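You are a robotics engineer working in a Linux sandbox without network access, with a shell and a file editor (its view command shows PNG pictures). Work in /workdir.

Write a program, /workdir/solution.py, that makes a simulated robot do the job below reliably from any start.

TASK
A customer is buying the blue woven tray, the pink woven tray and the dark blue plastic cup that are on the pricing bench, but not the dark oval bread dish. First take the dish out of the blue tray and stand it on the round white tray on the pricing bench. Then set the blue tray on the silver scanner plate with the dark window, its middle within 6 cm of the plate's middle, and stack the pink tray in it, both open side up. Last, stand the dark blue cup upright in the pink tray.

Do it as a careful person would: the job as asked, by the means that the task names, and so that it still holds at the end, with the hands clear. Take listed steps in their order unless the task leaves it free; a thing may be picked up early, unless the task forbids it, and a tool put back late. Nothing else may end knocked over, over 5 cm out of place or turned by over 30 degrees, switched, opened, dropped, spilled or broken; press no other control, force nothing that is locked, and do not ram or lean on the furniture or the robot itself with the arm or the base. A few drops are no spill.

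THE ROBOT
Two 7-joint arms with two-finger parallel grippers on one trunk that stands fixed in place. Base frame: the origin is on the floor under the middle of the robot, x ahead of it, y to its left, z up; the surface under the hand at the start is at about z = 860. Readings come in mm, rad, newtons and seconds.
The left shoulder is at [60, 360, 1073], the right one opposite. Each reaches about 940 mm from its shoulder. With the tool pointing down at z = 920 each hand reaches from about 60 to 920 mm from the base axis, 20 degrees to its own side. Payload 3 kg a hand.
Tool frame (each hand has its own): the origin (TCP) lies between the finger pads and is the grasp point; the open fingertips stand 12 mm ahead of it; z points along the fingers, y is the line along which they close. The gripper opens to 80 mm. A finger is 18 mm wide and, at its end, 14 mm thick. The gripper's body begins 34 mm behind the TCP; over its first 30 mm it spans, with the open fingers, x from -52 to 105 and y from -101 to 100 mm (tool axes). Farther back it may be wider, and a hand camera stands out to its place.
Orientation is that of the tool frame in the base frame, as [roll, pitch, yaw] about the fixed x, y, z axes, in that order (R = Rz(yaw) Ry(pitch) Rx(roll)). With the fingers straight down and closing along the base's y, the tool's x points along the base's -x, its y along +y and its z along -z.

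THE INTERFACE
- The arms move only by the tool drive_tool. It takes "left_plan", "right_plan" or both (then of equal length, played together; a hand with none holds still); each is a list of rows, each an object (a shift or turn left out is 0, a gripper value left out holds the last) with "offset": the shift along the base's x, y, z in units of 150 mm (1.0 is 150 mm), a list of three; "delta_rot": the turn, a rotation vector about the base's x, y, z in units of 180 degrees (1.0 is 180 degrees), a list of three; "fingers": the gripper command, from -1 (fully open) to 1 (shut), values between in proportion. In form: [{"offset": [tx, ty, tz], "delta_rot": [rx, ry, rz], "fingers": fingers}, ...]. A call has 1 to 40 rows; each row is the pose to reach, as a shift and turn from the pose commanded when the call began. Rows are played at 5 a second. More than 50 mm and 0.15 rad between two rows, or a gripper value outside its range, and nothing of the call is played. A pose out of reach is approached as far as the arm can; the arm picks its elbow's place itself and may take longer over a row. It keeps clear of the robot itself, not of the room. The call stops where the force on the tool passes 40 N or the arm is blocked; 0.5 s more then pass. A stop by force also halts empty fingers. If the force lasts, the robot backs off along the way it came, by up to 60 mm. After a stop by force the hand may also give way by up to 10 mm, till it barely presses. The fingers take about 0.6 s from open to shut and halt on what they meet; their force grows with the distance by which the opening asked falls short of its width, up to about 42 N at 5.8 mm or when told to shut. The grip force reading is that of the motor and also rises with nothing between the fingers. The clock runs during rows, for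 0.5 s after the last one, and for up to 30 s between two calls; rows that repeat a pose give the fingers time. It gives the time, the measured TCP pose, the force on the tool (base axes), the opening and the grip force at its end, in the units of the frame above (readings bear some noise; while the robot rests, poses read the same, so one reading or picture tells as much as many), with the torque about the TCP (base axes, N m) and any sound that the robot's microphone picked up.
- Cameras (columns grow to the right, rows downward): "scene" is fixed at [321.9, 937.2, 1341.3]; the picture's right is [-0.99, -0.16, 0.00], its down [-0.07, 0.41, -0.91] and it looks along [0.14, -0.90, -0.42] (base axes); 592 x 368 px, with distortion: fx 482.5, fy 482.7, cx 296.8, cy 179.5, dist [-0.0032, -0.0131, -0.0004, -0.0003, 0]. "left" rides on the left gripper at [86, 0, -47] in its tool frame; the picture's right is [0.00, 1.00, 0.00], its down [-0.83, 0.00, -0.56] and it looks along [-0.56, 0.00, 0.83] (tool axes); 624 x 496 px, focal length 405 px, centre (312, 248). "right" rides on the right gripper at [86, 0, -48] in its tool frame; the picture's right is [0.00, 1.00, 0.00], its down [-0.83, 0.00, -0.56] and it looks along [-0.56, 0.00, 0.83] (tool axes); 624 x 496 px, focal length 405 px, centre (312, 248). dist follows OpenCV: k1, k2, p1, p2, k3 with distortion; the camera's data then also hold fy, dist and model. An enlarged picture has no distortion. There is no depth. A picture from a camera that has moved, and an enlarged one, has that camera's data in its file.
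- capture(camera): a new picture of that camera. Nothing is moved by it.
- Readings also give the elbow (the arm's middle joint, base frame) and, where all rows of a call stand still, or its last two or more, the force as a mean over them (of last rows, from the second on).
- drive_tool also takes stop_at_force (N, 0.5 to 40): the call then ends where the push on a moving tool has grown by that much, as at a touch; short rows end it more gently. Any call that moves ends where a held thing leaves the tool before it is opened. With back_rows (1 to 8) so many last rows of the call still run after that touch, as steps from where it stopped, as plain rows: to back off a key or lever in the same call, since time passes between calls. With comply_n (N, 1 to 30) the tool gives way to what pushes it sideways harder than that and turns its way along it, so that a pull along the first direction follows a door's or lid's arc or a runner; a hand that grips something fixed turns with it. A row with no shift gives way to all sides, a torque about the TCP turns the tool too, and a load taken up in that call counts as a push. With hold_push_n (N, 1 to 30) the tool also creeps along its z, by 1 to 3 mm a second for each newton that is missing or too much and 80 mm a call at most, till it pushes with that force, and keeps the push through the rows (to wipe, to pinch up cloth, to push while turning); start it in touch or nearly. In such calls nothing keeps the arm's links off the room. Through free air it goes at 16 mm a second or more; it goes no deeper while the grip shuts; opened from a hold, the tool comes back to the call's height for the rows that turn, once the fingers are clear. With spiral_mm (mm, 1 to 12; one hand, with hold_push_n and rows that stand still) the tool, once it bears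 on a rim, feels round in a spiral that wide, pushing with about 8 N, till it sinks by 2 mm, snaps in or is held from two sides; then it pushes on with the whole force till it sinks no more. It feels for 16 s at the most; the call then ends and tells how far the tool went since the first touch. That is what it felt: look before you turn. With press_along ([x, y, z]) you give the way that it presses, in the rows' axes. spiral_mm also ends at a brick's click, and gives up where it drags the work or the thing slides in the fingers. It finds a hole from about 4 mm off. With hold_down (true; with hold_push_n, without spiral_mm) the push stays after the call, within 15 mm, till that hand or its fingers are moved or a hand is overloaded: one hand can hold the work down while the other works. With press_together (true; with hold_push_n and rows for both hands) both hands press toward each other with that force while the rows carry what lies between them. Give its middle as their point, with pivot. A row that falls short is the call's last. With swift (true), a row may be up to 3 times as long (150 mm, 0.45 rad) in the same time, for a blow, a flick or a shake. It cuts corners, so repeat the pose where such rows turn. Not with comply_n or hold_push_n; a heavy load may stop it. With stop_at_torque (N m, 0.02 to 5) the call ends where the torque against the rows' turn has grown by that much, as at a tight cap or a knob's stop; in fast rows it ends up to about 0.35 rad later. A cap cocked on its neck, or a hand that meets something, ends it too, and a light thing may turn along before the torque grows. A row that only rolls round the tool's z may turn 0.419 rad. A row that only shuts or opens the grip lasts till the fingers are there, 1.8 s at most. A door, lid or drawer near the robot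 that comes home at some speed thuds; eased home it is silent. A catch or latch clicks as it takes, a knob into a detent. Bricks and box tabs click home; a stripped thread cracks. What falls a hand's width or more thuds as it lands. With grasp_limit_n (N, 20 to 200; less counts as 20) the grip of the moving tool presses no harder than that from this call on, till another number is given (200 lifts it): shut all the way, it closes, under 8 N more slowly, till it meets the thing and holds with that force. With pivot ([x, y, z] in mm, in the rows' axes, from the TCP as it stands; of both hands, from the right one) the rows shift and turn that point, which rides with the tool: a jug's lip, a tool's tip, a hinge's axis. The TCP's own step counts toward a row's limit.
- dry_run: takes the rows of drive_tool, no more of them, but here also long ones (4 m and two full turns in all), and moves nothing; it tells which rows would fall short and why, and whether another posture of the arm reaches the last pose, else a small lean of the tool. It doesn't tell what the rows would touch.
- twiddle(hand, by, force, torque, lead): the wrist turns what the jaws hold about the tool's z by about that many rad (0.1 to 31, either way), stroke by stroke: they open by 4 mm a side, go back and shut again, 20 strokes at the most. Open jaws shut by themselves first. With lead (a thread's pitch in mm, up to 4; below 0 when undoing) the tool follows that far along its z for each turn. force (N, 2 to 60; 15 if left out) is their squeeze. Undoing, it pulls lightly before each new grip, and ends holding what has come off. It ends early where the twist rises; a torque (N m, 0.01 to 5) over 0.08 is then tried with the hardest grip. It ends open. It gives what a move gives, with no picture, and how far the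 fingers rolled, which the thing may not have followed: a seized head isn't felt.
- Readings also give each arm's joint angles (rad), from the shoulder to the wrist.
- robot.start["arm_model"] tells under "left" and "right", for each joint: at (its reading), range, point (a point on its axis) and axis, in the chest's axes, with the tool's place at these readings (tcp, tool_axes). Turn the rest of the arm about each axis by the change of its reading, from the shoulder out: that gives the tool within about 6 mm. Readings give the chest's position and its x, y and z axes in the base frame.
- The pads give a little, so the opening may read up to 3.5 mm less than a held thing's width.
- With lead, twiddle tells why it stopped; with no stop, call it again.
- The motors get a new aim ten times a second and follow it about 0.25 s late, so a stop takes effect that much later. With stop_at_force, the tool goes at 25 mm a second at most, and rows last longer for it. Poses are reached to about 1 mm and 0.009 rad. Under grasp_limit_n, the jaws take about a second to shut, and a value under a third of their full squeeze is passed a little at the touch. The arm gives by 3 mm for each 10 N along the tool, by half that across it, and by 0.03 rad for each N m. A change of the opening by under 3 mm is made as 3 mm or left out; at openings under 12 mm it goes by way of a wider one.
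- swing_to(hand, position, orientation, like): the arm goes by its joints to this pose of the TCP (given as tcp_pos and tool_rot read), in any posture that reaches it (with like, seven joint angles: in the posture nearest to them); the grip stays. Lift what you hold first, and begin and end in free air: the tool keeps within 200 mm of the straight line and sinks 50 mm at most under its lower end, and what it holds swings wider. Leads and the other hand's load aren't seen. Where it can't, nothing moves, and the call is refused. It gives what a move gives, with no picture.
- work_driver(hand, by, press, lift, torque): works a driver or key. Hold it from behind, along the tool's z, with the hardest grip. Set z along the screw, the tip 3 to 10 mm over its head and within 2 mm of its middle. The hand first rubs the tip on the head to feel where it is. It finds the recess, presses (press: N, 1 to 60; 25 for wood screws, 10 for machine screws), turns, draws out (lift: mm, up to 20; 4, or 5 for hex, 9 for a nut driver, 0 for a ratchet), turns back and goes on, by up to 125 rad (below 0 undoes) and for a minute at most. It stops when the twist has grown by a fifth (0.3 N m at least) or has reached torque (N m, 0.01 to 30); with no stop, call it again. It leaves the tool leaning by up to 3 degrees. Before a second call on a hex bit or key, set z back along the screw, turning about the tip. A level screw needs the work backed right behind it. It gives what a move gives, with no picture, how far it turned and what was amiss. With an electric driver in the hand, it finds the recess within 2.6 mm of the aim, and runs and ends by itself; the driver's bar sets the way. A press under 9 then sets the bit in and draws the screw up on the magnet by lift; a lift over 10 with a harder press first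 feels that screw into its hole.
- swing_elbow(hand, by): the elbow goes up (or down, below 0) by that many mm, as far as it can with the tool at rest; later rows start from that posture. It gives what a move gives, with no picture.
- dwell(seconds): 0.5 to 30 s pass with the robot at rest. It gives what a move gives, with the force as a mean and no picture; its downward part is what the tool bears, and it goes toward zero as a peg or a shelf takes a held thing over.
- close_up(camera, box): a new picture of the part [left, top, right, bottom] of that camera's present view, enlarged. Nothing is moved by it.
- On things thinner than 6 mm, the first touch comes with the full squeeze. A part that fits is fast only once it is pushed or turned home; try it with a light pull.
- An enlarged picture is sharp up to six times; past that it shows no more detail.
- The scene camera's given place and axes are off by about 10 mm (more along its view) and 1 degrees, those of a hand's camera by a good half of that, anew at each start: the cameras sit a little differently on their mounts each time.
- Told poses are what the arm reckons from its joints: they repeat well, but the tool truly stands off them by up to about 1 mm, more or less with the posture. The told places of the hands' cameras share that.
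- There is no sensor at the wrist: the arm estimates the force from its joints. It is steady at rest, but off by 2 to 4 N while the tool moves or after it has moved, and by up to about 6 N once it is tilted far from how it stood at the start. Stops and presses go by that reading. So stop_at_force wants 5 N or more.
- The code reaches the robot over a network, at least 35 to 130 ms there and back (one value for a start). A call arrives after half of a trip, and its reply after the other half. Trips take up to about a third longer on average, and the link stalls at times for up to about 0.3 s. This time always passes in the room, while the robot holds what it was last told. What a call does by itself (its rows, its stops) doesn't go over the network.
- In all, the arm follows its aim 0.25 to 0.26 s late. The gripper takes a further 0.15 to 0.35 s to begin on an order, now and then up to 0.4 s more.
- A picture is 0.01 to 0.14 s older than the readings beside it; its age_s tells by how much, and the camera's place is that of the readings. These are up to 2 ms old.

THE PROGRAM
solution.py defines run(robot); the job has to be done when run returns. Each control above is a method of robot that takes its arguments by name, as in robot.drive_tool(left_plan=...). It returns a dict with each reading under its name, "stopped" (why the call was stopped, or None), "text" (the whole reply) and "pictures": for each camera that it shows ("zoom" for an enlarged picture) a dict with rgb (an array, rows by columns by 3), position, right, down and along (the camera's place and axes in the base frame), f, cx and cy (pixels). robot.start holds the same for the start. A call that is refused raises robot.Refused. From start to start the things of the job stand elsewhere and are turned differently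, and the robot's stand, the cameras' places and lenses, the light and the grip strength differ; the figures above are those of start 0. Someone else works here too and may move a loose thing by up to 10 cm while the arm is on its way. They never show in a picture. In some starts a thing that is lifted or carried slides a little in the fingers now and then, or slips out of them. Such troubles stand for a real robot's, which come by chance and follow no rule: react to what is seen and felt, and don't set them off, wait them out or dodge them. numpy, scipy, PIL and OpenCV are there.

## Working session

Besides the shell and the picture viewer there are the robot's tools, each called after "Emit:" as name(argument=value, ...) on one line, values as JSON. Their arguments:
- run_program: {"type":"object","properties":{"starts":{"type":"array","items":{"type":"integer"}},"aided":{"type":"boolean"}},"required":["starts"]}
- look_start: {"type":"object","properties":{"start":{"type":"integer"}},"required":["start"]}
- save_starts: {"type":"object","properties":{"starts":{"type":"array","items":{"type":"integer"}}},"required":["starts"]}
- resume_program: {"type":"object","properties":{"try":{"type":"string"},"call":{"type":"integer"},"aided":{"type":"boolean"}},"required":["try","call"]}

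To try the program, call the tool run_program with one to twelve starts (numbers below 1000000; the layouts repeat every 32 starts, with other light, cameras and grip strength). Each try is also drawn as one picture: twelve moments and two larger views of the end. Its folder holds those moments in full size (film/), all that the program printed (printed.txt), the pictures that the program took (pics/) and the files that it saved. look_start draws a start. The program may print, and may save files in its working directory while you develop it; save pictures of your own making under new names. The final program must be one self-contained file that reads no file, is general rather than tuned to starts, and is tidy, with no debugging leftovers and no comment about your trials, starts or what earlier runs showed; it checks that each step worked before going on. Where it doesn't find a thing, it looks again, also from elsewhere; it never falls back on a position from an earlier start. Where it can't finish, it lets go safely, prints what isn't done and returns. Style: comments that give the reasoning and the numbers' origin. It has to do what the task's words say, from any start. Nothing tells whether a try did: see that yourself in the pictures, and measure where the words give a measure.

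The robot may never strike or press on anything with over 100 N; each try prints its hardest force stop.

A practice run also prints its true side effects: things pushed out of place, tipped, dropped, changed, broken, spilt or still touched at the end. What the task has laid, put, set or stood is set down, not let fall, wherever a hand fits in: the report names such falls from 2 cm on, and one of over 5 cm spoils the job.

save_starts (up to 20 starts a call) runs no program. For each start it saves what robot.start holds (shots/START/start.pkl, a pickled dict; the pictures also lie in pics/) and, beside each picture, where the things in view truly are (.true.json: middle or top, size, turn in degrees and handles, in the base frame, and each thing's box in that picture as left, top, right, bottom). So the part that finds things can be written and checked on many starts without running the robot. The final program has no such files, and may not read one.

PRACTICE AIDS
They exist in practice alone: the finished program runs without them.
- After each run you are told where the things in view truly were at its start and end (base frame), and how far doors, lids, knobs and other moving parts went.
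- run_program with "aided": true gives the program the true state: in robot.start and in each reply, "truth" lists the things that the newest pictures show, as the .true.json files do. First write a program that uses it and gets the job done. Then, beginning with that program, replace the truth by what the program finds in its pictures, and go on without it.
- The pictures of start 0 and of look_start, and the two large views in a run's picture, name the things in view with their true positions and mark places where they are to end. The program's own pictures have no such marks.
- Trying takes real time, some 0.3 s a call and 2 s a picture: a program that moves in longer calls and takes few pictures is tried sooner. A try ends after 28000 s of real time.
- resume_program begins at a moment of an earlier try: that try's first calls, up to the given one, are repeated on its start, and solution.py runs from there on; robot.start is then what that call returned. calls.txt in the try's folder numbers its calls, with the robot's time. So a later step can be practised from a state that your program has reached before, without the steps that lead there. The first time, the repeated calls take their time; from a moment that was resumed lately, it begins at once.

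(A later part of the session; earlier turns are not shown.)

```bash
cd /workdir/dev; cat p5_job.py
```

```text
# ---------------------------------------------------------------- keeping track of the things

AREA = (200, -750, 1000, 750)   # the part of the bench that the arms can work on
VESSEL = {"dish": "round", "pink": "blue", "cup": "pink"}   # what goes into what


def convincing(fit):
    """Shadows take up to 40 % of a true outline's edges; a false one seldom finds half."""
    return fit.shown > 0.3 and fit.support > (0.6 if fit.doubt else 0.5)


class Scene:
    """Where the things are, as last seen. What is not to be found has no pose."""

    def __init__(self, plate):
        self.plate = plate
        self.poses = {}

    def sights(self, name, views):
        """The views, masked for the things that reach higher than this one and so can hide it."""
        bodies = {other: place(pose, SHAPES[other].corners) for other, pose in self.poses.items()}
        top = bodies.pop(name)[:, 2].max() if name in bodies else BENCH + SHAPES[name].height
        return [(view, view.mask([body for body in bodies.values() if body[:, 2].max() > top + 3]))
                for view in views]

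    def ground(self, name, pose):
        """The height of a thing's foot if it stands at this place."""
        if name == "pink" and "blue" in self.poses and apart(pose, self.poses["blue"]) < 30:
            return self.poses["blue"][2, 3] + NEST
        for vessel in ("pink", "blue", "round") if name in ("dish", "cup") else ():
            if vessel in self.poses and apart(pose, self.poses[vessel]) < 120:
                return floor_pose(vessel, self.poses[vessel])[2, 3]
        return PLATE_TOP if apart(pose, self.plate) < 120 else BENCH

    def standing_at(self, name, pose):
        return level_pose(*pose[:2, 3], self.ground(name, pose), yaw_of(pose))

    def fit(self, name, sights, guess, freedom, doubt=0.0):
        """A fit that counts for nothing if it lies in the bench or takes the blue tray for the pink."""
        fit = fit_outline(sights, SHAPES[name], guess, freedom)
        if (place(fit.pose, SHAPES[name].corners)[:, 2].min() < BENCH - 7
                or name == "pink" and blueness(sights, fit.pose) > 0.35):
            return replace(fit, support=0.0, points=0)
        return replace(fit, doubt=doubt)

    def check(self, name, sights, last):
        """Fit a thing where it was last, standing or leaning as it did then."""
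        fits = [self.fit(name, sights, self.standing_at(name, last), STANDING)]
        if tilt_of(last) > 1:
            fits.append(self.fit(name, sights, last, RESTING, doubt=0.05))
        return max(fits, key=lambda fit: fit.merit)

    def search(self, name, sights):
        """The best fit anywhere. It takes much to believe that a thing does not stand, for a
        tilted outline can also follow the edge of the thing's shadow."""
        guesses = standing_guesses(sights, SHAPES[name], BENCH, AREA)
        fits = [self.fit(name, sights, self.standing_at(name, guess), STANDING, doubt=0.1) for guess in guesses]
        fits += [self.fit(name, sights, guess, ANY_POSE, doubt=0.25) for guess in guesses]
        best = max(fits, key=lambda fit: fit.support * (fit.shown > 0.3))
        if tilt_of(best.pose) > 2:   # from above, a steep lean looks much like a slight one
            fits += [self.fit(name, sights, SHAPES[name].tipped(best.pose, more), ANY_POSE, doubt=0.25)
                     for more in (5, 10, 15)]
        if name == "cup":   # it may lie on its side, or lean in a tray's corner
            tips = [np.r_[0, 0, 0, np.radians(45) * direction(yaw)] for yaw in range(0, 360, 45)]
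            fits += [self.fit(name, sights, nudged(guess, tip, SHAPES[name].middle(guess)), ANY_POSE, doubt=0.2)
                     for guess in guesses for tip in tips]
            spots = [self.standing_at(name, guess) for guess in standing_guesses(sights, LYING_CUP, BENCH, AREA)]
            fits += [self.fit(name, sights, spot @ level_pose(0, 0, 0, yaw) @ ON_ITS_SIDE, FALLEN, doubt=0.1)
                     for spot in spots for yaw in (0, 180)]
        return max(fits, key=lambda fit: fit.merit * convincing(fit) + fit.shown / 10)

    def update(self, views, held=None):
        """Bring the poses up to date, the tallest things first. Returns the names of those
        that are neither seen nor hidden at their last place."""
        doubtful, stacked = set(), self.is_done("pink")
        for name in ("cup", "dish", "pink", "blue", "round"):
            if name == held:
                continue
            sights, last = self.sights(name, views), self.poses.get(name)
            fit = None if last is None else self.check(name, sights, last)
            if fit and fit.shown < 0.2 and not (name == "blue" and stacked and not self.is_done("pink")):
                continue   # out of sight: no news
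            if not fit or fit.support < 0.8:
                other = self.search(name, sights)
                if convincing(other) and not (fit and fit.merit > other.merit):
                    fit = other
            if fit and convincing(fit):
                self.poses[name] = fit.pose if last is None else turned_like(fit.pose, last, SHAPES[name].period)
            elif name == "blue" and stacked and "pink" in self.poses:
                # Not to be seen, so it is still under the pink tray, wherever that was pushed.
                self.poses[name] = self.standing_at(name, self.poses["pink"])
            elif not fit or fit.shown > 0.3:
                doubtful.add(name)
                if fit and fit.support < 0.4:
                    del self.poses[name]
        return doubtful

    def shift_from(self, name, pose):
        """How far any part of a thing now is from where it was at that pose."""
        if name not in self.poses:
            return np.inf
        corners = SHAPES[name].corners
        return np.linalg.norm(place(pose, corners) - place(self.poses[name], corners), axis=1).max()

    def follow_grip(self, plan, tool, views):
        """The tool's pose in the held thing's frame, or None if the thing is not seen in the fingers.

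        Things sag and swing (rad) in the pinch and slide down (mm); mostly a little, at times far."""
        sights, pinch = self.sights(plan.name, views), tool[:3, 3]
        expected, hinge = tool @ np.linalg.inv(plan.held), np.sign(tool[2, 1]) * tool[:3, 0]
        for sags, swings, slides in (((0, 0.07, -0.07), (0, 0.07, -0.07), (0,)),
                                     ((0, 0.25, 0.5, -0.2), np.linspace(-0.7, 0.7, 9), (0, 12, 24))):
            guesses = [nudged(expected, np.r_[0, 0, -slide, sag * hinge + swing * tool[:3, 1]], pinch)
                       for sag, swing, slide in itertools.product(sags, swings, slides)]
            fits = [fit_outline(sights, SHAPES[plan.name], guess, IN_GRIP, pivot=pinch) for guess in guesses]
            best = max(fits, key=lambda fit: fit.points * (1.15 if fit is fits[0] else 1))
            if best.support > 0.7:
                break
        held = np.linalg.inv(best.pose) @ tool
        held[2, 3] = max(held[2, 3], min(plan.held[2, 3], SHAPES[plan.name].pinch[1]))   # nothing slides upward
        self.poses[plan.name] = tool @ np.linalg.inv(held)
        return held if best.support > 0.55 else None

    def is_done(self, name):
        """Whether a thing stands level where the task wants it."""
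        if name not in self.poses or VESSEL.get(name, name) not in self.poses:
            return False
        pose, below = self.poses[name], self.poses[VESSEL[name]] if name in VESSEL else self.plate
        x, y, z = np.abs(place(np.linalg.inv(below), pose[:3, 3]))
        in_place = {
            "dish": np.hypot(x, y) < 57,   # its foot (43 mm aside) is on the round tray's floor (100 mm)
            "blue": np.hypot(x, y) < 57,   # the task's 60 mm, less what vision may be off
            "pink": np.hypot(x, y) < 15 and abs(wrap(yaw_of(pose) - yaw_of(below), 180)) < 6,
            "cup": x < 120 and y < 80,     # on the tray's floor
        }[name]
        return in_place and z < NEST + 10 and tilt_of(pose) < 5


# ---------------------------------------------------------------- the job

STEPS = {
    "dish": "stand the bread dish on the round white tray",
    "blue": "set the blue tray on the scanner plate",
    "pink": "stack the pink tray in the blue one",
    "cup": "stand the cup in the pink tray",
}
TOUCH = 15.0    # N: well over the force reading's drift of 6 N, far under anything that harms
LANDING = 25.0  # N: that, and what it takes for a wall to turn in the pinch as its thing lands
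ROUNDS = 16     # four moves do the job; the rest is for putting aside and for setbacks


class Setback(Exception):
    """Something did not go as planned; a new survey decides how to go on."""


def overview(hand, middle):
    """From 600 mm up a picture spans 920 mm, so the two hands cover the counter between them.

    The hand is not sent further out than 440 mm, where the arm is nearly straight at this height."""
    eye = np.array([min(middle[0] - 320, 440), middle[1] + 100 + 300 * SIDE[hand], 1460])
    return looking_at(eye, (middle[0] - 140, eye[1], BENCH), 0)


def watching(hand, point, busy=()):
    """Looking at a point from the hand's own side, 330 mm clear of the places where the other is busy."""
    side = SIDE[hand]
    y = side * (max(side * spot[1] for spot in (point, *busy)) + 330)
    return looking_at(np.array([np.clip(point[0] - 150, 330, 500), np.clip(y, -600, 500), 1420]), point, -50 * side)


def lookout(plan):
    """Where the free hand waits and watches the goal."""
    return watching(OTHER[plan.hand], plan.goal[:3, 3], [plan.pick[:3, 3]])


def way_in(plan):
    """Over all things, then down to where the fingers point at the grip."""
    return [in_air(plan.hand, backed_off(plan.pick)), backed_off(plan.pick)]


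class Job:
    """Looks, plans and moves until all steps are seen to be done."""

    def __init__(self, robot):
        self.arms = Arms(robot)
        self.scene = None
        self.failed = []        # picks that have ended in a setback since the last good move
        self.to_redo = set()    # things to be set down anew, even if they are in place
        self.trail = []         # the way that the held thing has come

    # ---- looking

    def look_from(self, poses):
        """Take empty hands to these poses and return their views."""
        if not self.arms.move_both({hand: [pose] for hand, pose in poses.items()}, opening=80):
            for hand, pose in poses.items():   # one arm's trouble has halted both
                if not self.arms.move(hand, [pose], opening=80):
                    self.arms.reset_posture(hand)
                    self.arms.move(hand, [pose], opening=80)
        return [self.arms.look(hand) for hand in poses]

    def find_window(self):
        """The plate's window, sought in front of the robot and then further round."""
        for middle in ((760, -100), (850, 100), (850, -250), (620, 0)):
            views = self.look_from({hand: overview(hand, middle) for hand in HANDS})
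            fit = fit_window(views, AREA)
            if fit.shown > 0.6 and fit.support > 0.7:
                return level_pose(*fit.pose[:2, 3], PLATE_TOP, wrap(yaw_of(fit.pose), 180))
        raise Setback("the scanner plate is not to be seen")

    def calibrate_camera(self, hand, window, asides):
        """Show a camera the window from afar and from two bearings; returns the plate's pose.

        The window is seen off the picture's middle, which tells the camera's roll from its own turn."""
        middle, views = window[:3, 3], []
        for aside, askance in zip(asides, (-110, 110)):
            bearing = heading(middle - SHOULDER[hand]) + aside * SIDE[hand]
            point = middle + askance * SIDE[hand] * direction(bearing + 90)
            poses = [looking_at(middle - back * direction(bearing) + 330 * UP, point, bearing)
                     for back in range(230, 430, 20)]
            views += self.look_from({hand: next((p for p in poses if within_reach(hand, p)), poses[-1])})
        views += self.look_from({hand: overview(hand, middle)})
        self.arms.mount[hand], plate = calibrate(views, window)
        return plate

    def calibrate_cameras(self):
        """The plate's pose. Each camera finds it to about 1.5 mm; if they differ by more than
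        twice that, one was misled, and both look again from other bearings."""
        window = self.find_window()
        for asides in ((-35, 25), (-20, 35)):
            found = [self.calibrate_camera(hand, window, asides) for hand in HANDS]
            if apart(*found) < 4:
                break
        return blend(*found, 0.5)

    def survey(self):
        """Find all things afresh, looking again from elsewhere while one is missing."""
        scene, middle = self.scene, self.scene.plate[:3, 3]
        views = self.look_from({hand: overview(hand, middle) for hand in HANDS})
        for hand in filter(self.arms.is_wound_up, HANDS):
            self.arms.reset_posture(hand)
            self.arms.move(hand, [overview(hand, middle)])
        for offset in ((-150, 0), (-250, 400), (0, 300), None):
            if len(scene.poses) < len(SHAPES):
                scene.update(views)   # what stands in what is known only after a first pass
            doubtful = scene.update(views)
            if not (doubtful and offset):
                break
            views += self.look_from({hand: watching(hand, middle + (offset[0], offset[1] * SIDE[hand], 0))
                                     for hand in HANDS})
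        scene.poses = {name: pose for name, pose in scene.poses.items() if name not in doubtful}

    def look_round(self, held=None):
        """Update the scene from where the hands are; given the plan of a held thing, return its grip."""
        views = [self.arms.look(hand) for hand in HANDS]
        grip = held and self.scene.follow_grip(held, self.arms.measured(held.hand), views)
        if held and grip is None:
            raise Setback(f"the {SHAPES[held.name].label} is not where the fingers should hold it")
        self.scene.update(views, held=held and held.name)
        return grip

    # ---- one move of one thing

    def choose(self, name):
        """The best plan for a step that the arm can follow.

        A pick within 40 mm and 45 degrees of one that has failed costs more, so another is tried."""
        for needed in (name, VESSEL.get(name, name)):
            if needed not in self.scene.poses:
                raise Setback(f"the {SHAPES[needed].label} is not to be seen")

        def cost(option):
            pick = option[2].pick
            return option[0] + 1.5 * sum(apart(pick, old) < 40 and np.linalg.norm(rotation_between(pick, old)) < 0.8
                                         for old in self.failed)

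        for choices in (direct_choices, halfway_choices):
            for _, planner, plan in sorted(choices(name, self.scene.plate, self.scene.poses), key=cost):
                route = planner.route(plan, planner.pose)
                if not route:
                    continue
                keys = [*way_in(plan), plan.pick, *route[:-1:len(route) // 20 + 1], route[-1], plan.put]
                if self.arms.can_follow(plan.hand, lookout(plan), keys):
                    return plan, planner.target
        raise Setback(f"no clear grip on the {SHAPES[name].label} is in reach")

    def pick_up(self, plan):
        """Go in along the fingers, grip and lift. Anything may be moved meanwhile, so look twice:
        on arrival, and with the fingertips (12 mm ahead of the TCP) as far again over the rim."""
        arms, scene, hand, name = self.arms, self.scene, plan.hand, plan.name
        label, planned = SHAPES[name].label, dict(scene.poses)
        arms.move_both({hand: way_in(plan)[:1], OTHER[hand]: [lookout(plan)]})   # the lookout may fall short
        if arms.reading["stopped"] or not arms.move(hand, way_in(plan), opening=plan.grip.opening):
            raise Setback(f"the hand was stopped on its way to the {label}")
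        for distance in (SHAPES[name].height - SHAPES[name].pinch[1] + 24, 0):
            self.look_round()
            for other, pose in planned.items():
                # Two sightings of a thing at rest agree within 12 mm. Where setbacks go on, they do
                # not, and the closer look has to count.
                if scene.shift_from(other, pose) > 12 * (1 + len(self.failed)):
                    raise Setback(f"the {SHAPES[other].label} is no longer where it was")
            pick = scene.poses[name] @ np.linalg.inv(planned[name]) @ plan.pick
            if not arms.move(hand, [backed_off(pick, distance)], GENTLE, stop_at_force=TOUCH):
                raise Setback(f"the fingers met something at the {label}")
        arms.set_fingers(hand, 0, grasp_limit_n=plan.grip.force)
        if not arms.holds(hand):
            raise Setback(f"the fingers missed the {label}")
        self.trail = [pick]
        drawn = backed_off(scene.poses[name] @ plan.held, plan.grip.draw)
        self.move_held(plan, [drawn] * (plan.grip.draw > 0) + [shifted(drawn, plan.grip.lift * UP)], SLOW)

    def move_held(self, plan, keys, pace, may_end_short=0.0, **options):
        """Move a held thing, and make sure that it is still held and has arrived."""
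        arms, label = self.arms, SHAPES[plan.name].label
        arms.move(plan.hand, keys, pace, **options)
        if not arms.holds(plan.hand):
            raise Setback(f"the {label} slipped out of the fingers")
        left = [np.linalg.norm(key[:3, 3] - arms.aim[plan.hand][:3, 3]) for key in keys]
        self.trail += keys[:np.argmin(left) + 1]
        if left[-1] > may_end_short + 5:
            raise Setback(f"the {label} was held up on its way")

    def carry(self, plan, route):
        """Follow a route in stages of 80 mm; False as soon as the opening tells that the thing has
        slid or sagged, for a tray that hangs from its lip would sweep the bench."""
        width = self.arms.opening(plan.hand)
        for stage in range(0, len(route), 4):
            self.arms.raise_elbow(plan.hand)
            self.move_held(plan, route[stage:stage + 4], GENTLE)
            if abs(self.arms.opening(plan.hand) - width) > 0.8:
                return False
        return True

    def bring(self, plan, target):
        """Carry the held thing over its goal, looking again at both after every long way."""
        scene, name = self.scene, plan.name
        for _ in range(8):
            known = dict(scene.poses)
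            plan = replace(plan, cost=0, pick=self.arms.aim[plan.hand], held=self.look_round(plan))
            if VESSEL.get(name, name) not in scene.poses and not target.aside:
                raise Setback(f"the {SHAPES[VESSEL[name]].label} is no longer where it was")
            poses = {**known, **scene.poses}
            target = replace(target, goals=[(0, plan.goal)]) if target.aside else target_for(name, scene.plate, poses)
            ways = onward_choices(scene.plate, poses, plan, target)
            if not ways:
                break
            _, target, plan, route = min(ways, key=lambda way: way[0])
            if self.carry(plan, route) and apart(plan.arrival, poses[name]) <= NEAR:
                return plan
        raise Setback(f"there is no clear way for the {SHAPES[name].label}")

    def set_down(self, plan):
        """Lower the held thing onto its goal and let go."""
        carrying = plan.arrival @ plan.held
        # Roll as late as the gripper's low corner allows: it rises 1.7 mm a degree.
        roll = np.degrees(np.linalg.norm(rotation_between(carrying, plan.put)))
        low = shifted(carrying, (plan.put[2, 3] - carrying[2, 3] + 1.7 * roll + PRESS) * UP)
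        # A thing that has slid down in the pinch lands early, and after a stop the hand yields 10 mm.
        self.move_held(plan, [low] + densify(plan.hand, low, [plan.put], CREEP), SLOW,
                       may_end_short=20, stop_at_force=LANDING)
        self.let_go(plan, carrying)
        self.scene.poses[plan.name] = plan.goal

    def put_back(self, plan):
        """Return the held thing the way it came or, if that fails, lower it onto what is under it.

        From its lip, which is over 4 mm thick, a tray hangs 70 mm lower than the way had room for."""
        arms, scene, hand, name = self.arms, self.scene, plan.hand, plan.name
        rest, to_thing = self.trail[0], np.linalg.inv(plan.held)
        lift = 70 * UP * (name != "cup" and arms.opening(hand) > 4)
        if not arms.move(hand, [shifted(pose, lift) for pose in [arms.aim[hand]] + self.trail[:0:-1]], GENTLE):
            room = Room(scene.plate, {other: pose for other, pose in scene.poses.items() if other != name})
            rest = shifted(arms.aim[hand], room.rise(place(arms.aim[hand] @ to_thing, SHAPES[name].skin)) * UP)
        if arms.holds(hand):
            arms.move(hand, [rest], SLOW, stop_at_force=LANDING)
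        scene.poses[name] = rest @ to_thing

    def let_go(self, plan, along):
        """Open and leave along the wall, so that the rim cannot catch on the outer pad."""
        arms, hand = self.arms, plan.hand
        arms.set_fingers(hand, plan.grip.opening)
        arms.move(hand, [shifted(arms.aim[hand], -BACK_OFF * along[:3, 2])], GENTLE)
        arms.move(hand, [in_air(hand, arms.aim[hand])])

    def move_thing(self, plan, target):
        """Carry out a plan. Whatever happens, the hand ends empty and above all things."""
        try:
            self.pick_up(plan)
            self.set_down(self.bring(plan, target))
        except (Setback, self.arms.robot.Refused):
            self.failed.append(plan.pick)
            self.to_redo.add(plan.name)
            if self.arms.holds(plan.hand):
                self.put_back(plan)
            self.let_go(plan, self.arms.aim[plan.hand])
            raise
        self.failed.clear()

    # ---- the whole

    def to_do(self):
        """The steps not seen to be done. What fell into its place is set down again properly,
        except for the pink tray, which no finger can take out of the blue one."""
        return [name for name in STEPS
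                if not (self.scene and self.scene.is_done(name)) or name in self.to_redo - {"pink"}]

    def work(self):
        """Take the first open step, survey, and so on, until none is left or nothing more helps."""
        self.scene = Scene(self.calibrate_cameras())
        self.survey()
        idle = 0    # rounds on end in which there was nothing to try
        for _ in range(ROUNDS):
            if not self.to_do() or idle == 3:
                return
            name, idle = self.to_do()[0], idle + 1
            self.to_redo.discard(name)
            try:
                choice = self.choose(name)
                idle = 0
                self.move_thing(*choice)
            except (Setback, self.arms.robot.Refused) as setback:
                print(f"Setback: {setback}.")
            if idle == 2 and name in ("blue", "pink"):
                # What was set down before may have been pushed so that it leaves the hand no room.
                self.to_redo.add("dish" if name == "blue" else "blue")
            self.survey()


def run(robot):
    """Do the job, and tell what is left undone."""
    job = Job(robot)
    try:
        job.work()
    except (Setback, robot.Refused) as reason:
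        print(f"Stopped: {reason}.")
    for name in job.to_do():
        print(f"Not done: {STEPS[name]}.")
    if not job.to_do():
        print("All done.")
```

```bash
cd /workdir/dev; cat p1_geom.py p3_arms.py
```

```text
"""Dish onto the round tray, blue tray onto the scanner plate, pink tray into it, cup into that.

The hand cameras are calibrated on the plate's window and then find every thing by fitting its
known outline to the pictures. The job is a loop: survey the bench, take the first step that is
not done, plan a clear grip and path for it, carry it out. A thing that was moved or has slipped
is simply found again by the next survey. All things are open vessels, so all are held alike, by
pinching the wall under the rim; only a cup that has fallen over is clasped round its body.

Lengths are in mm, angles in degrees, poses are 4 x 4 matrices in the base frame.
"""
import itertools
from dataclasses import dataclass, replace

import cv2
import numpy as np
from scipy.ndimage import maximum_filter1d
from scipy.optimize import least_squares
from scipy.spatial import ConvexHull, cKDTree
from scipy.spatial.transform import Rotation

BENCH = 860.0       # given with the robot's description
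PLATE_TOP = 862.0   # the scanner plate is a 2 mm sheet on the bench
UP = np.array([0.0, 0.0, 1.0])


# ---------------------------------------------------------------- poses

def make_pose(position=(0, 0, 0), rotation=np.eye(3)):
    pose = np.eye(4)
    pose[:3, :3], pose[:3, 3] = rotation, position
    return pose


def turn(axis, degrees):
    return Rotation.from_euler(axis, degrees, degrees=True).as_matrix()


def level_pose(x, y, z, yaw):
    return make_pose((x, y, z), turn("z", yaw))


def shifted(pose, offset):
    return make_pose(pose[:3, 3] + offset, pose[:3, :3])


def nudged(pose, step, about):
    """The pose shifted by step[:3] and turned by the rotation vector step[3:] (rad) round a point."""
    rotation = Rotation.from_rotvec(step[3:]).as_matrix()
    return make_pose(about + rotation @ (pose[:3, 3] - about) + step[:3], rotation @ pose[:3, :3])


def place(pose, points):
    return np.asarray(points) @ pose[:3, :3].T + pose[:3, 3]


def unit(vector):
    return vector / np.linalg.norm(vector, axis=-1, keepdims=True)


def heading(vector):
    return np.degrees(np.arctan2(vector[1], vector[0]))


def direction(degrees):
    return turn("z", degrees)[:, 0]


def wrap(degrees, period=360.0):
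    return (degrees + period / 2) % period - period / 2


def yaw_of(pose):
    return heading(pose[:3, 0])


def tilt_of(pose):
    return np.degrees(np.arccos(np.clip(pose[2, 2], -1, 1)))


def is_lying(pose):
    return tilt_of(pose) > 45


def apart(a, b):
    """Distance between two poses, seen from above."""
    return np.linalg.norm(a[:2, 3] - b[:2, 3])


def turned_like(pose, other, period):
    """The same placing of a symmetric thing, with its frame turned as near the other's as can be."""
    angle = yaw_of(np.linalg.inv(pose) @ other)
    return pose @ level_pose(0, 0, 0, angle - wrap(angle, period) if period else angle)


def rotation_between(a, b):
    return Rotation.from_matrix(b[:3, :3] @ a[:3, :3].T).as_rotvec()


def blend(a, b, share):
    step = np.r_[b[:3, 3] - a[:3, 3], rotation_between(a, b)]
    return nudged(a, share * step, a[:3, 3])


# ---------------------------------------------------------------- the things

def oval(half_x, half_y, z, power=2.0, count=120):
    """A superellipse at a height; the higher the power, the squarer it is."""
    angle = np.linspace(0, 2 * np.pi, count, endpoint=False)
    ray = np.c_[np.cos(angle), np.sin(angle)]
    ray /= (np.abs(ray) ** power).sum(1, keepdims=True) ** (1 / power)
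    return np.c_[ray * (half_x, half_y), np.full(count, z)]


def oblong(corner, middle, z, counts=(48, 72)):
    """A rectangle whose sides bulge from the half sizes at a corner to those at mid-side."""
    across, along = ((np.arange(n) + 0.5) * 2 / n - 1 for n in counts)
    end = np.c_[middle[0] + (corner[0] - middle[0]) * across ** 2, corner[1] * across]
    side = np.c_[-corner[0] * along, middle[1] + (corner[1] - middle[1]) * along ** 2]
    ring = np.vstack([end, side, -end, -side])
    return np.c_[ring, np.full(len(ring), z)]


def dipped(rim, depth, half_width):
    """A rim that sinks towards the middle of both its ends."""
    return rim - np.outer(depth * np.maximum(1 - (rim[:, 1] / half_width) ** 2, 0), UP)


def thin_out(points, spacing):
    return points[np.unique(np.round(points / spacing), axis=0, return_index=True)[1]]


@dataclass
class Shape:
    """An open vessel in its own frame: origin in the middle of its foot, x along its length."""
    label: str
    rim: np.ndarray         # outer edge of the rim, anticlockwise
    foot: np.ndarray        # edge of the floor, point for point under the rim
    colour: tuple           # RGB weights under which it is brighter than what surrounds it
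    contrast: float         # its usual step in that colour, as a share of the local brightness
    period: float           # turn after which it looks the same; 0 if it is round
    floor: float = 0.0      # height of the floor's upper face
    wall: float = 0.0       # outward lean of the wall where it is pinched
    pinch: tuple = (0, 0)   # distance out and height of the pinch: under the rim's lip, as deep as it allows

    def __post_init__(self):
        walls = [self.foot + share * (self.rim - self.foot) for share in np.linspace(1, 0, 22)]
        floor = [self.foot * share for share in np.linspace(1, 0, 30)]
        self.skin = thin_out(np.vstack(walls + floor), 6.0)
        self.corners = np.vstack([self.rim[::3], self.foot[::3]])
        tangent = np.roll(self.rim, -1, 0) - np.roll(self.rim, 1, 0)
        self.outward = unit(np.cross(tangent, self.rim - self.foot + 1e-6 * UP))   # the wall's normals
        self.height = self.rim[:, 2].max()
        self.radius = np.linalg.norm(self.rim[:, :2], axis=1).max()

    def bears(self, pose, points):
        """Whether any point is in the vessel or straight over it, by twice what vision may be off."""
        corners = place(pose, self.corners)
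        faces = ConvexHull(np.vstack([corners, corners + 200 * UP])).equations
        return (points @ faces[:, :3].T + faces[:, 3]).max(1).min() < -4

    def middle(self, pose):
        """Middle of the opening."""
        return place(pose, self.height * UP)

    def tipped(self, pose, degrees):
        """The pose of a thing that leans, leaning further about its lowest point."""
        corners, axis = place(pose, self.corners), unit(np.cross(UP, pose[:3, 2]))
        return nudged(pose, np.r_[0, 0, 0, np.radians(degrees) * axis], corners[corners[:, 2].argmin()])


def woven_tray(label, colour, contrast):
    return Shape(label, dipped(oblong((200.3, 135.3), (204.7, 137.7), 61.0), 6.5, 135),
                 oblong((140.0, 96.0), (140.0, 108.0), 0.0), colour, contrast, 180,
                 floor=4.0, wall=26.0, pinch=(128.0, 48.5))


# Sizes and colour steps are measured on rectified pictures of the things themselves.
SHAPES = {
    "round": Shape("round white tray", oval(127.5, 127.5, 30.0), oval(100, 100, 0),
                   (1 / 3, 1 / 3, 1 / 3), 0.40, 0, floor=3.0),
    "blue": woven_tray("blue tray", (-1, 0.5, 0.5), 0.30),
    "pink": woven_tray("pink tray", (2, -0.5, -0.5), 0.45),
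    "dish": Shape("bread dish", dipped(oval(132, 65.4, 66.4, 2.6), 3.7, 20), oval(83, 43, 0, 2.6),
                  (-1 / 3, -1 / 3, -1 / 3), 0.70, 180, wall=30.0, pinch=(60.0, 59.0)),
    "cup": Shape("dark blue cup", oval(37.2, 37.2, 99.5, count=48), oval(27.5, 27.5, 0, count=48),
                 (-1, 0, 1), 0.70, 0, wall=5.5, pinch=(33.3, 74.0)),
}
# From above, a fallen cup is nearly a rectangle; in that one's frame its mouth points along x.
LYING_CUP = replace(SHAPES["cup"], rim=oblong((50, 32), (50, 32), 32.0, (24, 32)),
                    foot=oblong((50, 32), (50, 32), 0.0, (24, 32)), period=180)
ON_ITS_SIDE = make_pose((-50, 0, 27.5), turn("y", 90 - SHAPES["cup"].wall))
WINDOW = Shape("scanner window", oblong((75, 55), (75, 55), 0.0, (24, 32)),
               oblong((75, 55), (75, 55), 0.0, (24, 32)), (0, -0.5, -0.5), 0.80, 180)


# ---------------------------------------------------------------- the arms

HANDS = ("left", "right")
OTHER = {"left": "right", "right": "left"}
SIDE = {"left": 1, "right": -1}
SHOULDER = {hand: np.array([60.0, 360.0 * SIDE[hand], 1073.0]) for hand in HANDS}
WRIST = (0, 0, -207.0)   # the wrist's middle in the tool frame, from the arm model
CAMERA = make_pose((86, 0, -47.5), turn("y", -34.1) @ turn("z", 90))   # as described: right, down, along

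# Steps per row (mm, rad): the drive allows 50 and 0.15; a thing held by its rim is swung gently.
BRISK, GENTLE, SLOW, CREEP = (46.0, 0.135), (26.0, 0.075), (12.0, 0.05), (3.0, 0.02)


def box_corners(low, high):
    return np.array(list(itertools.product(*zip(low, high))), float)


def box_skin(low, high, spacing=8.0):
    axes = [np.linspace(a, b, int(np.ceil((b - a) / spacing)) + 1) for a, b in zip(low, high)]
    points = np.stack(np.meshgrid(*axes), -1).reshape(-1, 3)
    return points[((points == low) | (points == high)).any(1)]


# Boxes in the tool frame: the gripper's body as described, its camera, and the wrist behind both.
HAND_BOXES = (((-52, -101, -104), (34, 101, -34)), ((34, -24, -104), (105, 24, -34)),
              ((-75, -75, -280), (75, 75, -104)))
HAND_SKIN = np.vstack([box_skin(*box, spacing) for box, spacing in zip(HAND_BOXES, (8, 8, 15))])


def fingers(opening, margin=0.0):
    """Corners of both fingers in the tool frame; they thicken from 14 mm towards the body."""
    inner = opening / 2 - margin
    corners = [(x * (9 + margin), y, z) for x in (-1, 1)
               for z, thick in ((12 + margin, 14), (-34, 28)) for y in (inner, inner + thick + 2 * margin)]
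    return [np.array(corners) * (1, side, 1) for side in (-1, 1)]


def hand_skin(*openings, margin=0.0):
    """Points on the hand in the tool frame, with the fingers at each of these openings."""
    shares = np.linspace(0, 1, 8)[:, None, None]
    shanks = [tip + shares * (root - tip) for opening in openings for corners in fingers(opening, margin)
              for tip, root in [(corners[corners[:, 2] > 0], corners[corners[:, 2] < 0])]]
    return np.vstack([HAND_SKIN] + [shank.reshape(-1, 3) for shank in shanks])


def wrist_twist(hand, pose):
    """Roughly how far the last joint is from the middle of its range, which ends at 164 degrees.

    In the middle, the camera is turned 45 degrees from facing the shoulder."""
    arm = heading(place(pose, WRIST) - SHOULDER[hand])
    return wrap(heading(-pose[:3, 0]) - arm + 45 * SIDE[hand])


def turn_needed(hand, a, b):
    """The turn about the vertical from tool pose a to b, the way round that the wrist allows."""
    arm = [heading(place(pose, WRIST) - SHOULDER[hand]) for pose in (a, b)]
    return wrist_twist(hand, b) - wrist_twist(hand, a) + wrap(arm[1] - arm[0])


def stretch(hand, pose):
    return np.linalg.norm(place(pose, WRIST) - SHOULDER[hand])


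def within_reach(hand, pose, spare=0.0):
    """A quick test; the dry run has the last word. The arm is folded at 270 mm, straight at 805."""
    return 270 + spare < stretch(hand, pose) < 798 - spare and abs(wrist_twist(hand, pose)) < 172 - spare / 2


def densify(hand, start, keys, pace):
    """Poses from a first one through all key poses, no farther apart than the pace."""
    poses = []
    for a, b in zip([start] + keys, keys):
        swing = turn_needed(hand, a, b)
        unswung = make_pose(b[:3, 3], turn("z", -swing) @ b[:3, :3])
        rest = rotation_between(a, unswung)
        angle = np.hypot(np.radians(swing) + rest[2], np.linalg.norm(rest[:2]))
        count = int(max(np.linalg.norm(b[:3, 3] - a[:3, 3]) / pace[0], angle / pace[1])) + 1
        for share in np.arange(1, count + 1) / count:
            pose = blend(a, unswung, share)
            poses.append(make_pose(pose[:3, 3], turn("z", share * swing) @ pose[:3, :3]))
    return poses


def plan_rows(start, poses):
    """Rows for drive_tool. A rotation vector is continued past half a turn instead of flipping."""
    rows, last = [], np.zeros(3)
    for pose in poses:
        vector = rotation_between(start, pose)
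        if np.linalg.norm(vector - last) > np.pi:
            vector = vector - 2 * np.pi * unit(vector + 1e-9)
        last = vector
        rows.append({"offset": ((pose[:3, 3] - start[:3, 3]) / 150).tolist(),
                     "delta_rot": (vector / np.pi).tolist()})
    return rows


def looking_at(eye, target, facing):
    """The tool pose whose camera looks from the eye at the target, the fingers towards `facing`."""
    along = unit(np.asarray(target, float) - eye)
    down = unit(np.cross(along, direction(facing + 90)))
    return make_pose(eye, np.c_[np.cross(down, along), down, along]) @ np.linalg.inv(CAMERA)


class Arms:
    """Absolute moves, grips and calibrated pictures on top of the robot's calls."""

    def __init__(self, robot):
        self.robot = robot
        self.reading = robot.start
        self.aim = {hand: self.measured(hand) for hand in HANDS}
        self.mount = {hand: np.zeros(6) for hand in HANDS}
        self.shut = {hand: False for hand in HANDS}

    def measured(self, hand):
        rotation = Rotation.from_euler("xyz", self.reading[hand + "_tool_rot"]).as_matrix()
        return make_pose(self.reading[hand + "_tcp_pos"], rotation)

    def opening(self, hand):
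        return self.reading[hand + "_opening"]

    def holds(self, hand):
        """Shut on nothing the fingers read 0; on the thinnest wall, a tray's, about 2 mm."""
        return self.shut[hand] and self.opening(hand) > 0.7

    def play(self, paths, opening=None, **options):
        """Play a list of poses for each hand given. True if nothing stopped or held back an arm."""
        length = max(map(len, paths.values()))
        paths = {hand: poses + poses[-1:] * (length - len(poses)) for hand, poses in paths.items()}
        calls = -(-length // 40)
        for part in np.array_split(np.arange(length), calls):
            plans = {hand + "_plan": plan_rows(self.aim[hand], [poses[i] for i in part])
                     for hand, poses in paths.items()}
            if opening is not None:
                for row in itertools.chain(*plans.values()):
                    row["fingers"] = 1 - opening / 40
                self.shut.update(dict.fromkeys(paths, opening == 0))
            self.reading = self.robot.drive_tool(**plans, **options)
            if "left the tool" in self.reading["text"]:   # the fingers may not have closed up yet
                self.shut.update(dict.fromkeys(paths, False))
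            # Rows count from the commanded pose. A load bends the arm off it, but only a call
            # that is cut short resets it to the measured one.
            if self.reading["stopped"] or "out of reach" in self.reading["text"]:
                self.aim.update({hand: self.measured(hand) for hand in paths})
                return False
            self.aim.update({hand: poses[part[-1]] for hand, poses in paths.items()})
        return True

    def is_wound_up(self, hand):
        """The shoulder's first and third joints can drift against each other till one is at its end."""
        return np.abs(self.reading[hand + "_joint angles"][0:3:2]).max() > 1.0

    def raise_elbow(self, hand):
        """Close to its shoulder the arm leans back and swings its elbow out. Reaching forward from
        there would lead the elbow round the shoulder, and wind the arm up."""
        _, lean, swing = self.reading[hand + "_joint angles"][:3]
        if lean < 0 and abs(swing) > 0.6:
            self.reading = self.robot.swing_elbow(hand=hand, by=200)

    def reset_posture(self, hand):
        """Swing an arm that is in free air back to the posture that the job began with."""
        start = self.robot.start
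        try:
            self.reading = self.robot.swing_to(hand=hand, position=start[hand + "_tcp_pos"],
                                               orientation=start[hand + "_tool_rot"],
                                               like=start[hand + "_joint angles"])
        except self.robot.Refused as refusal:
            print(f"The {hand} arm stays as it is: {refusal}")
        self.aim[hand] = self.measured(hand)

    def move(self, hand, keys, pace=BRISK, **options):
        return self.move_both({hand: keys}, pace, **options)

    def move_both(self, keys, pace=BRISK, **options):
        """Go through key poses; the last is held for one row, so that a picture is not blurred."""
        paths = {hand: densify(hand, self.aim[hand], poses + poses[-1:], pace)
                 for hand, poses in keys.items()}
        return self.play(paths, **options)

    def set_fingers(self, hand, opening, **options):
        return self.play({hand: [self.aim[hand]] * 3}, opening, **options)

    def can_follow(self, hand, other_pose, keys):
        """Dry-run a path of up to 30 key poses, with the other hand at a given pose."""
        other = OTHER[hand]
        poses = densify(hand, self.aim[hand], keys, (400, 0.8))[:40]
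        aside = densify(other, self.aim[other], [other_pose], (400, 0.8))
        aside += aside[-1:] * (len(poses) - len(aside))
        try:
            reply = self.robot.dry_run(**{hand + "_plan": plan_rows(self.aim[hand], poses),
                                          other + "_plan": plan_rows(self.aim[other], aside)})
        except self.robot.Refused:
            return False
        return "fall short" not in reply["text"]

    def look(self, hand):
        """A picture from a hand's camera, with the fingers and the other arm masked."""
        view = View(self.robot.capture(camera=hand)["pictures"][hand], self.mount[hand])
        for side in HANDS:
            for corners in fingers(self.opening(side), margin=4):
                view.cover(view.covered, place(self.measured(side), corners))
        other = self.measured(OTHER[hand])
        for box in HAND_BOXES:
            view.cover(view.covered, place(other, box_corners(*box)))
        joints = (place(other, WRIST), self.reading[OTHER[hand] + "_elbow"])
        link = box_corners((-70,) * 3, (70,) * 3)
        view.cover(view.covered, np.vstack([link + joint for joint in joints]))
        return view
```

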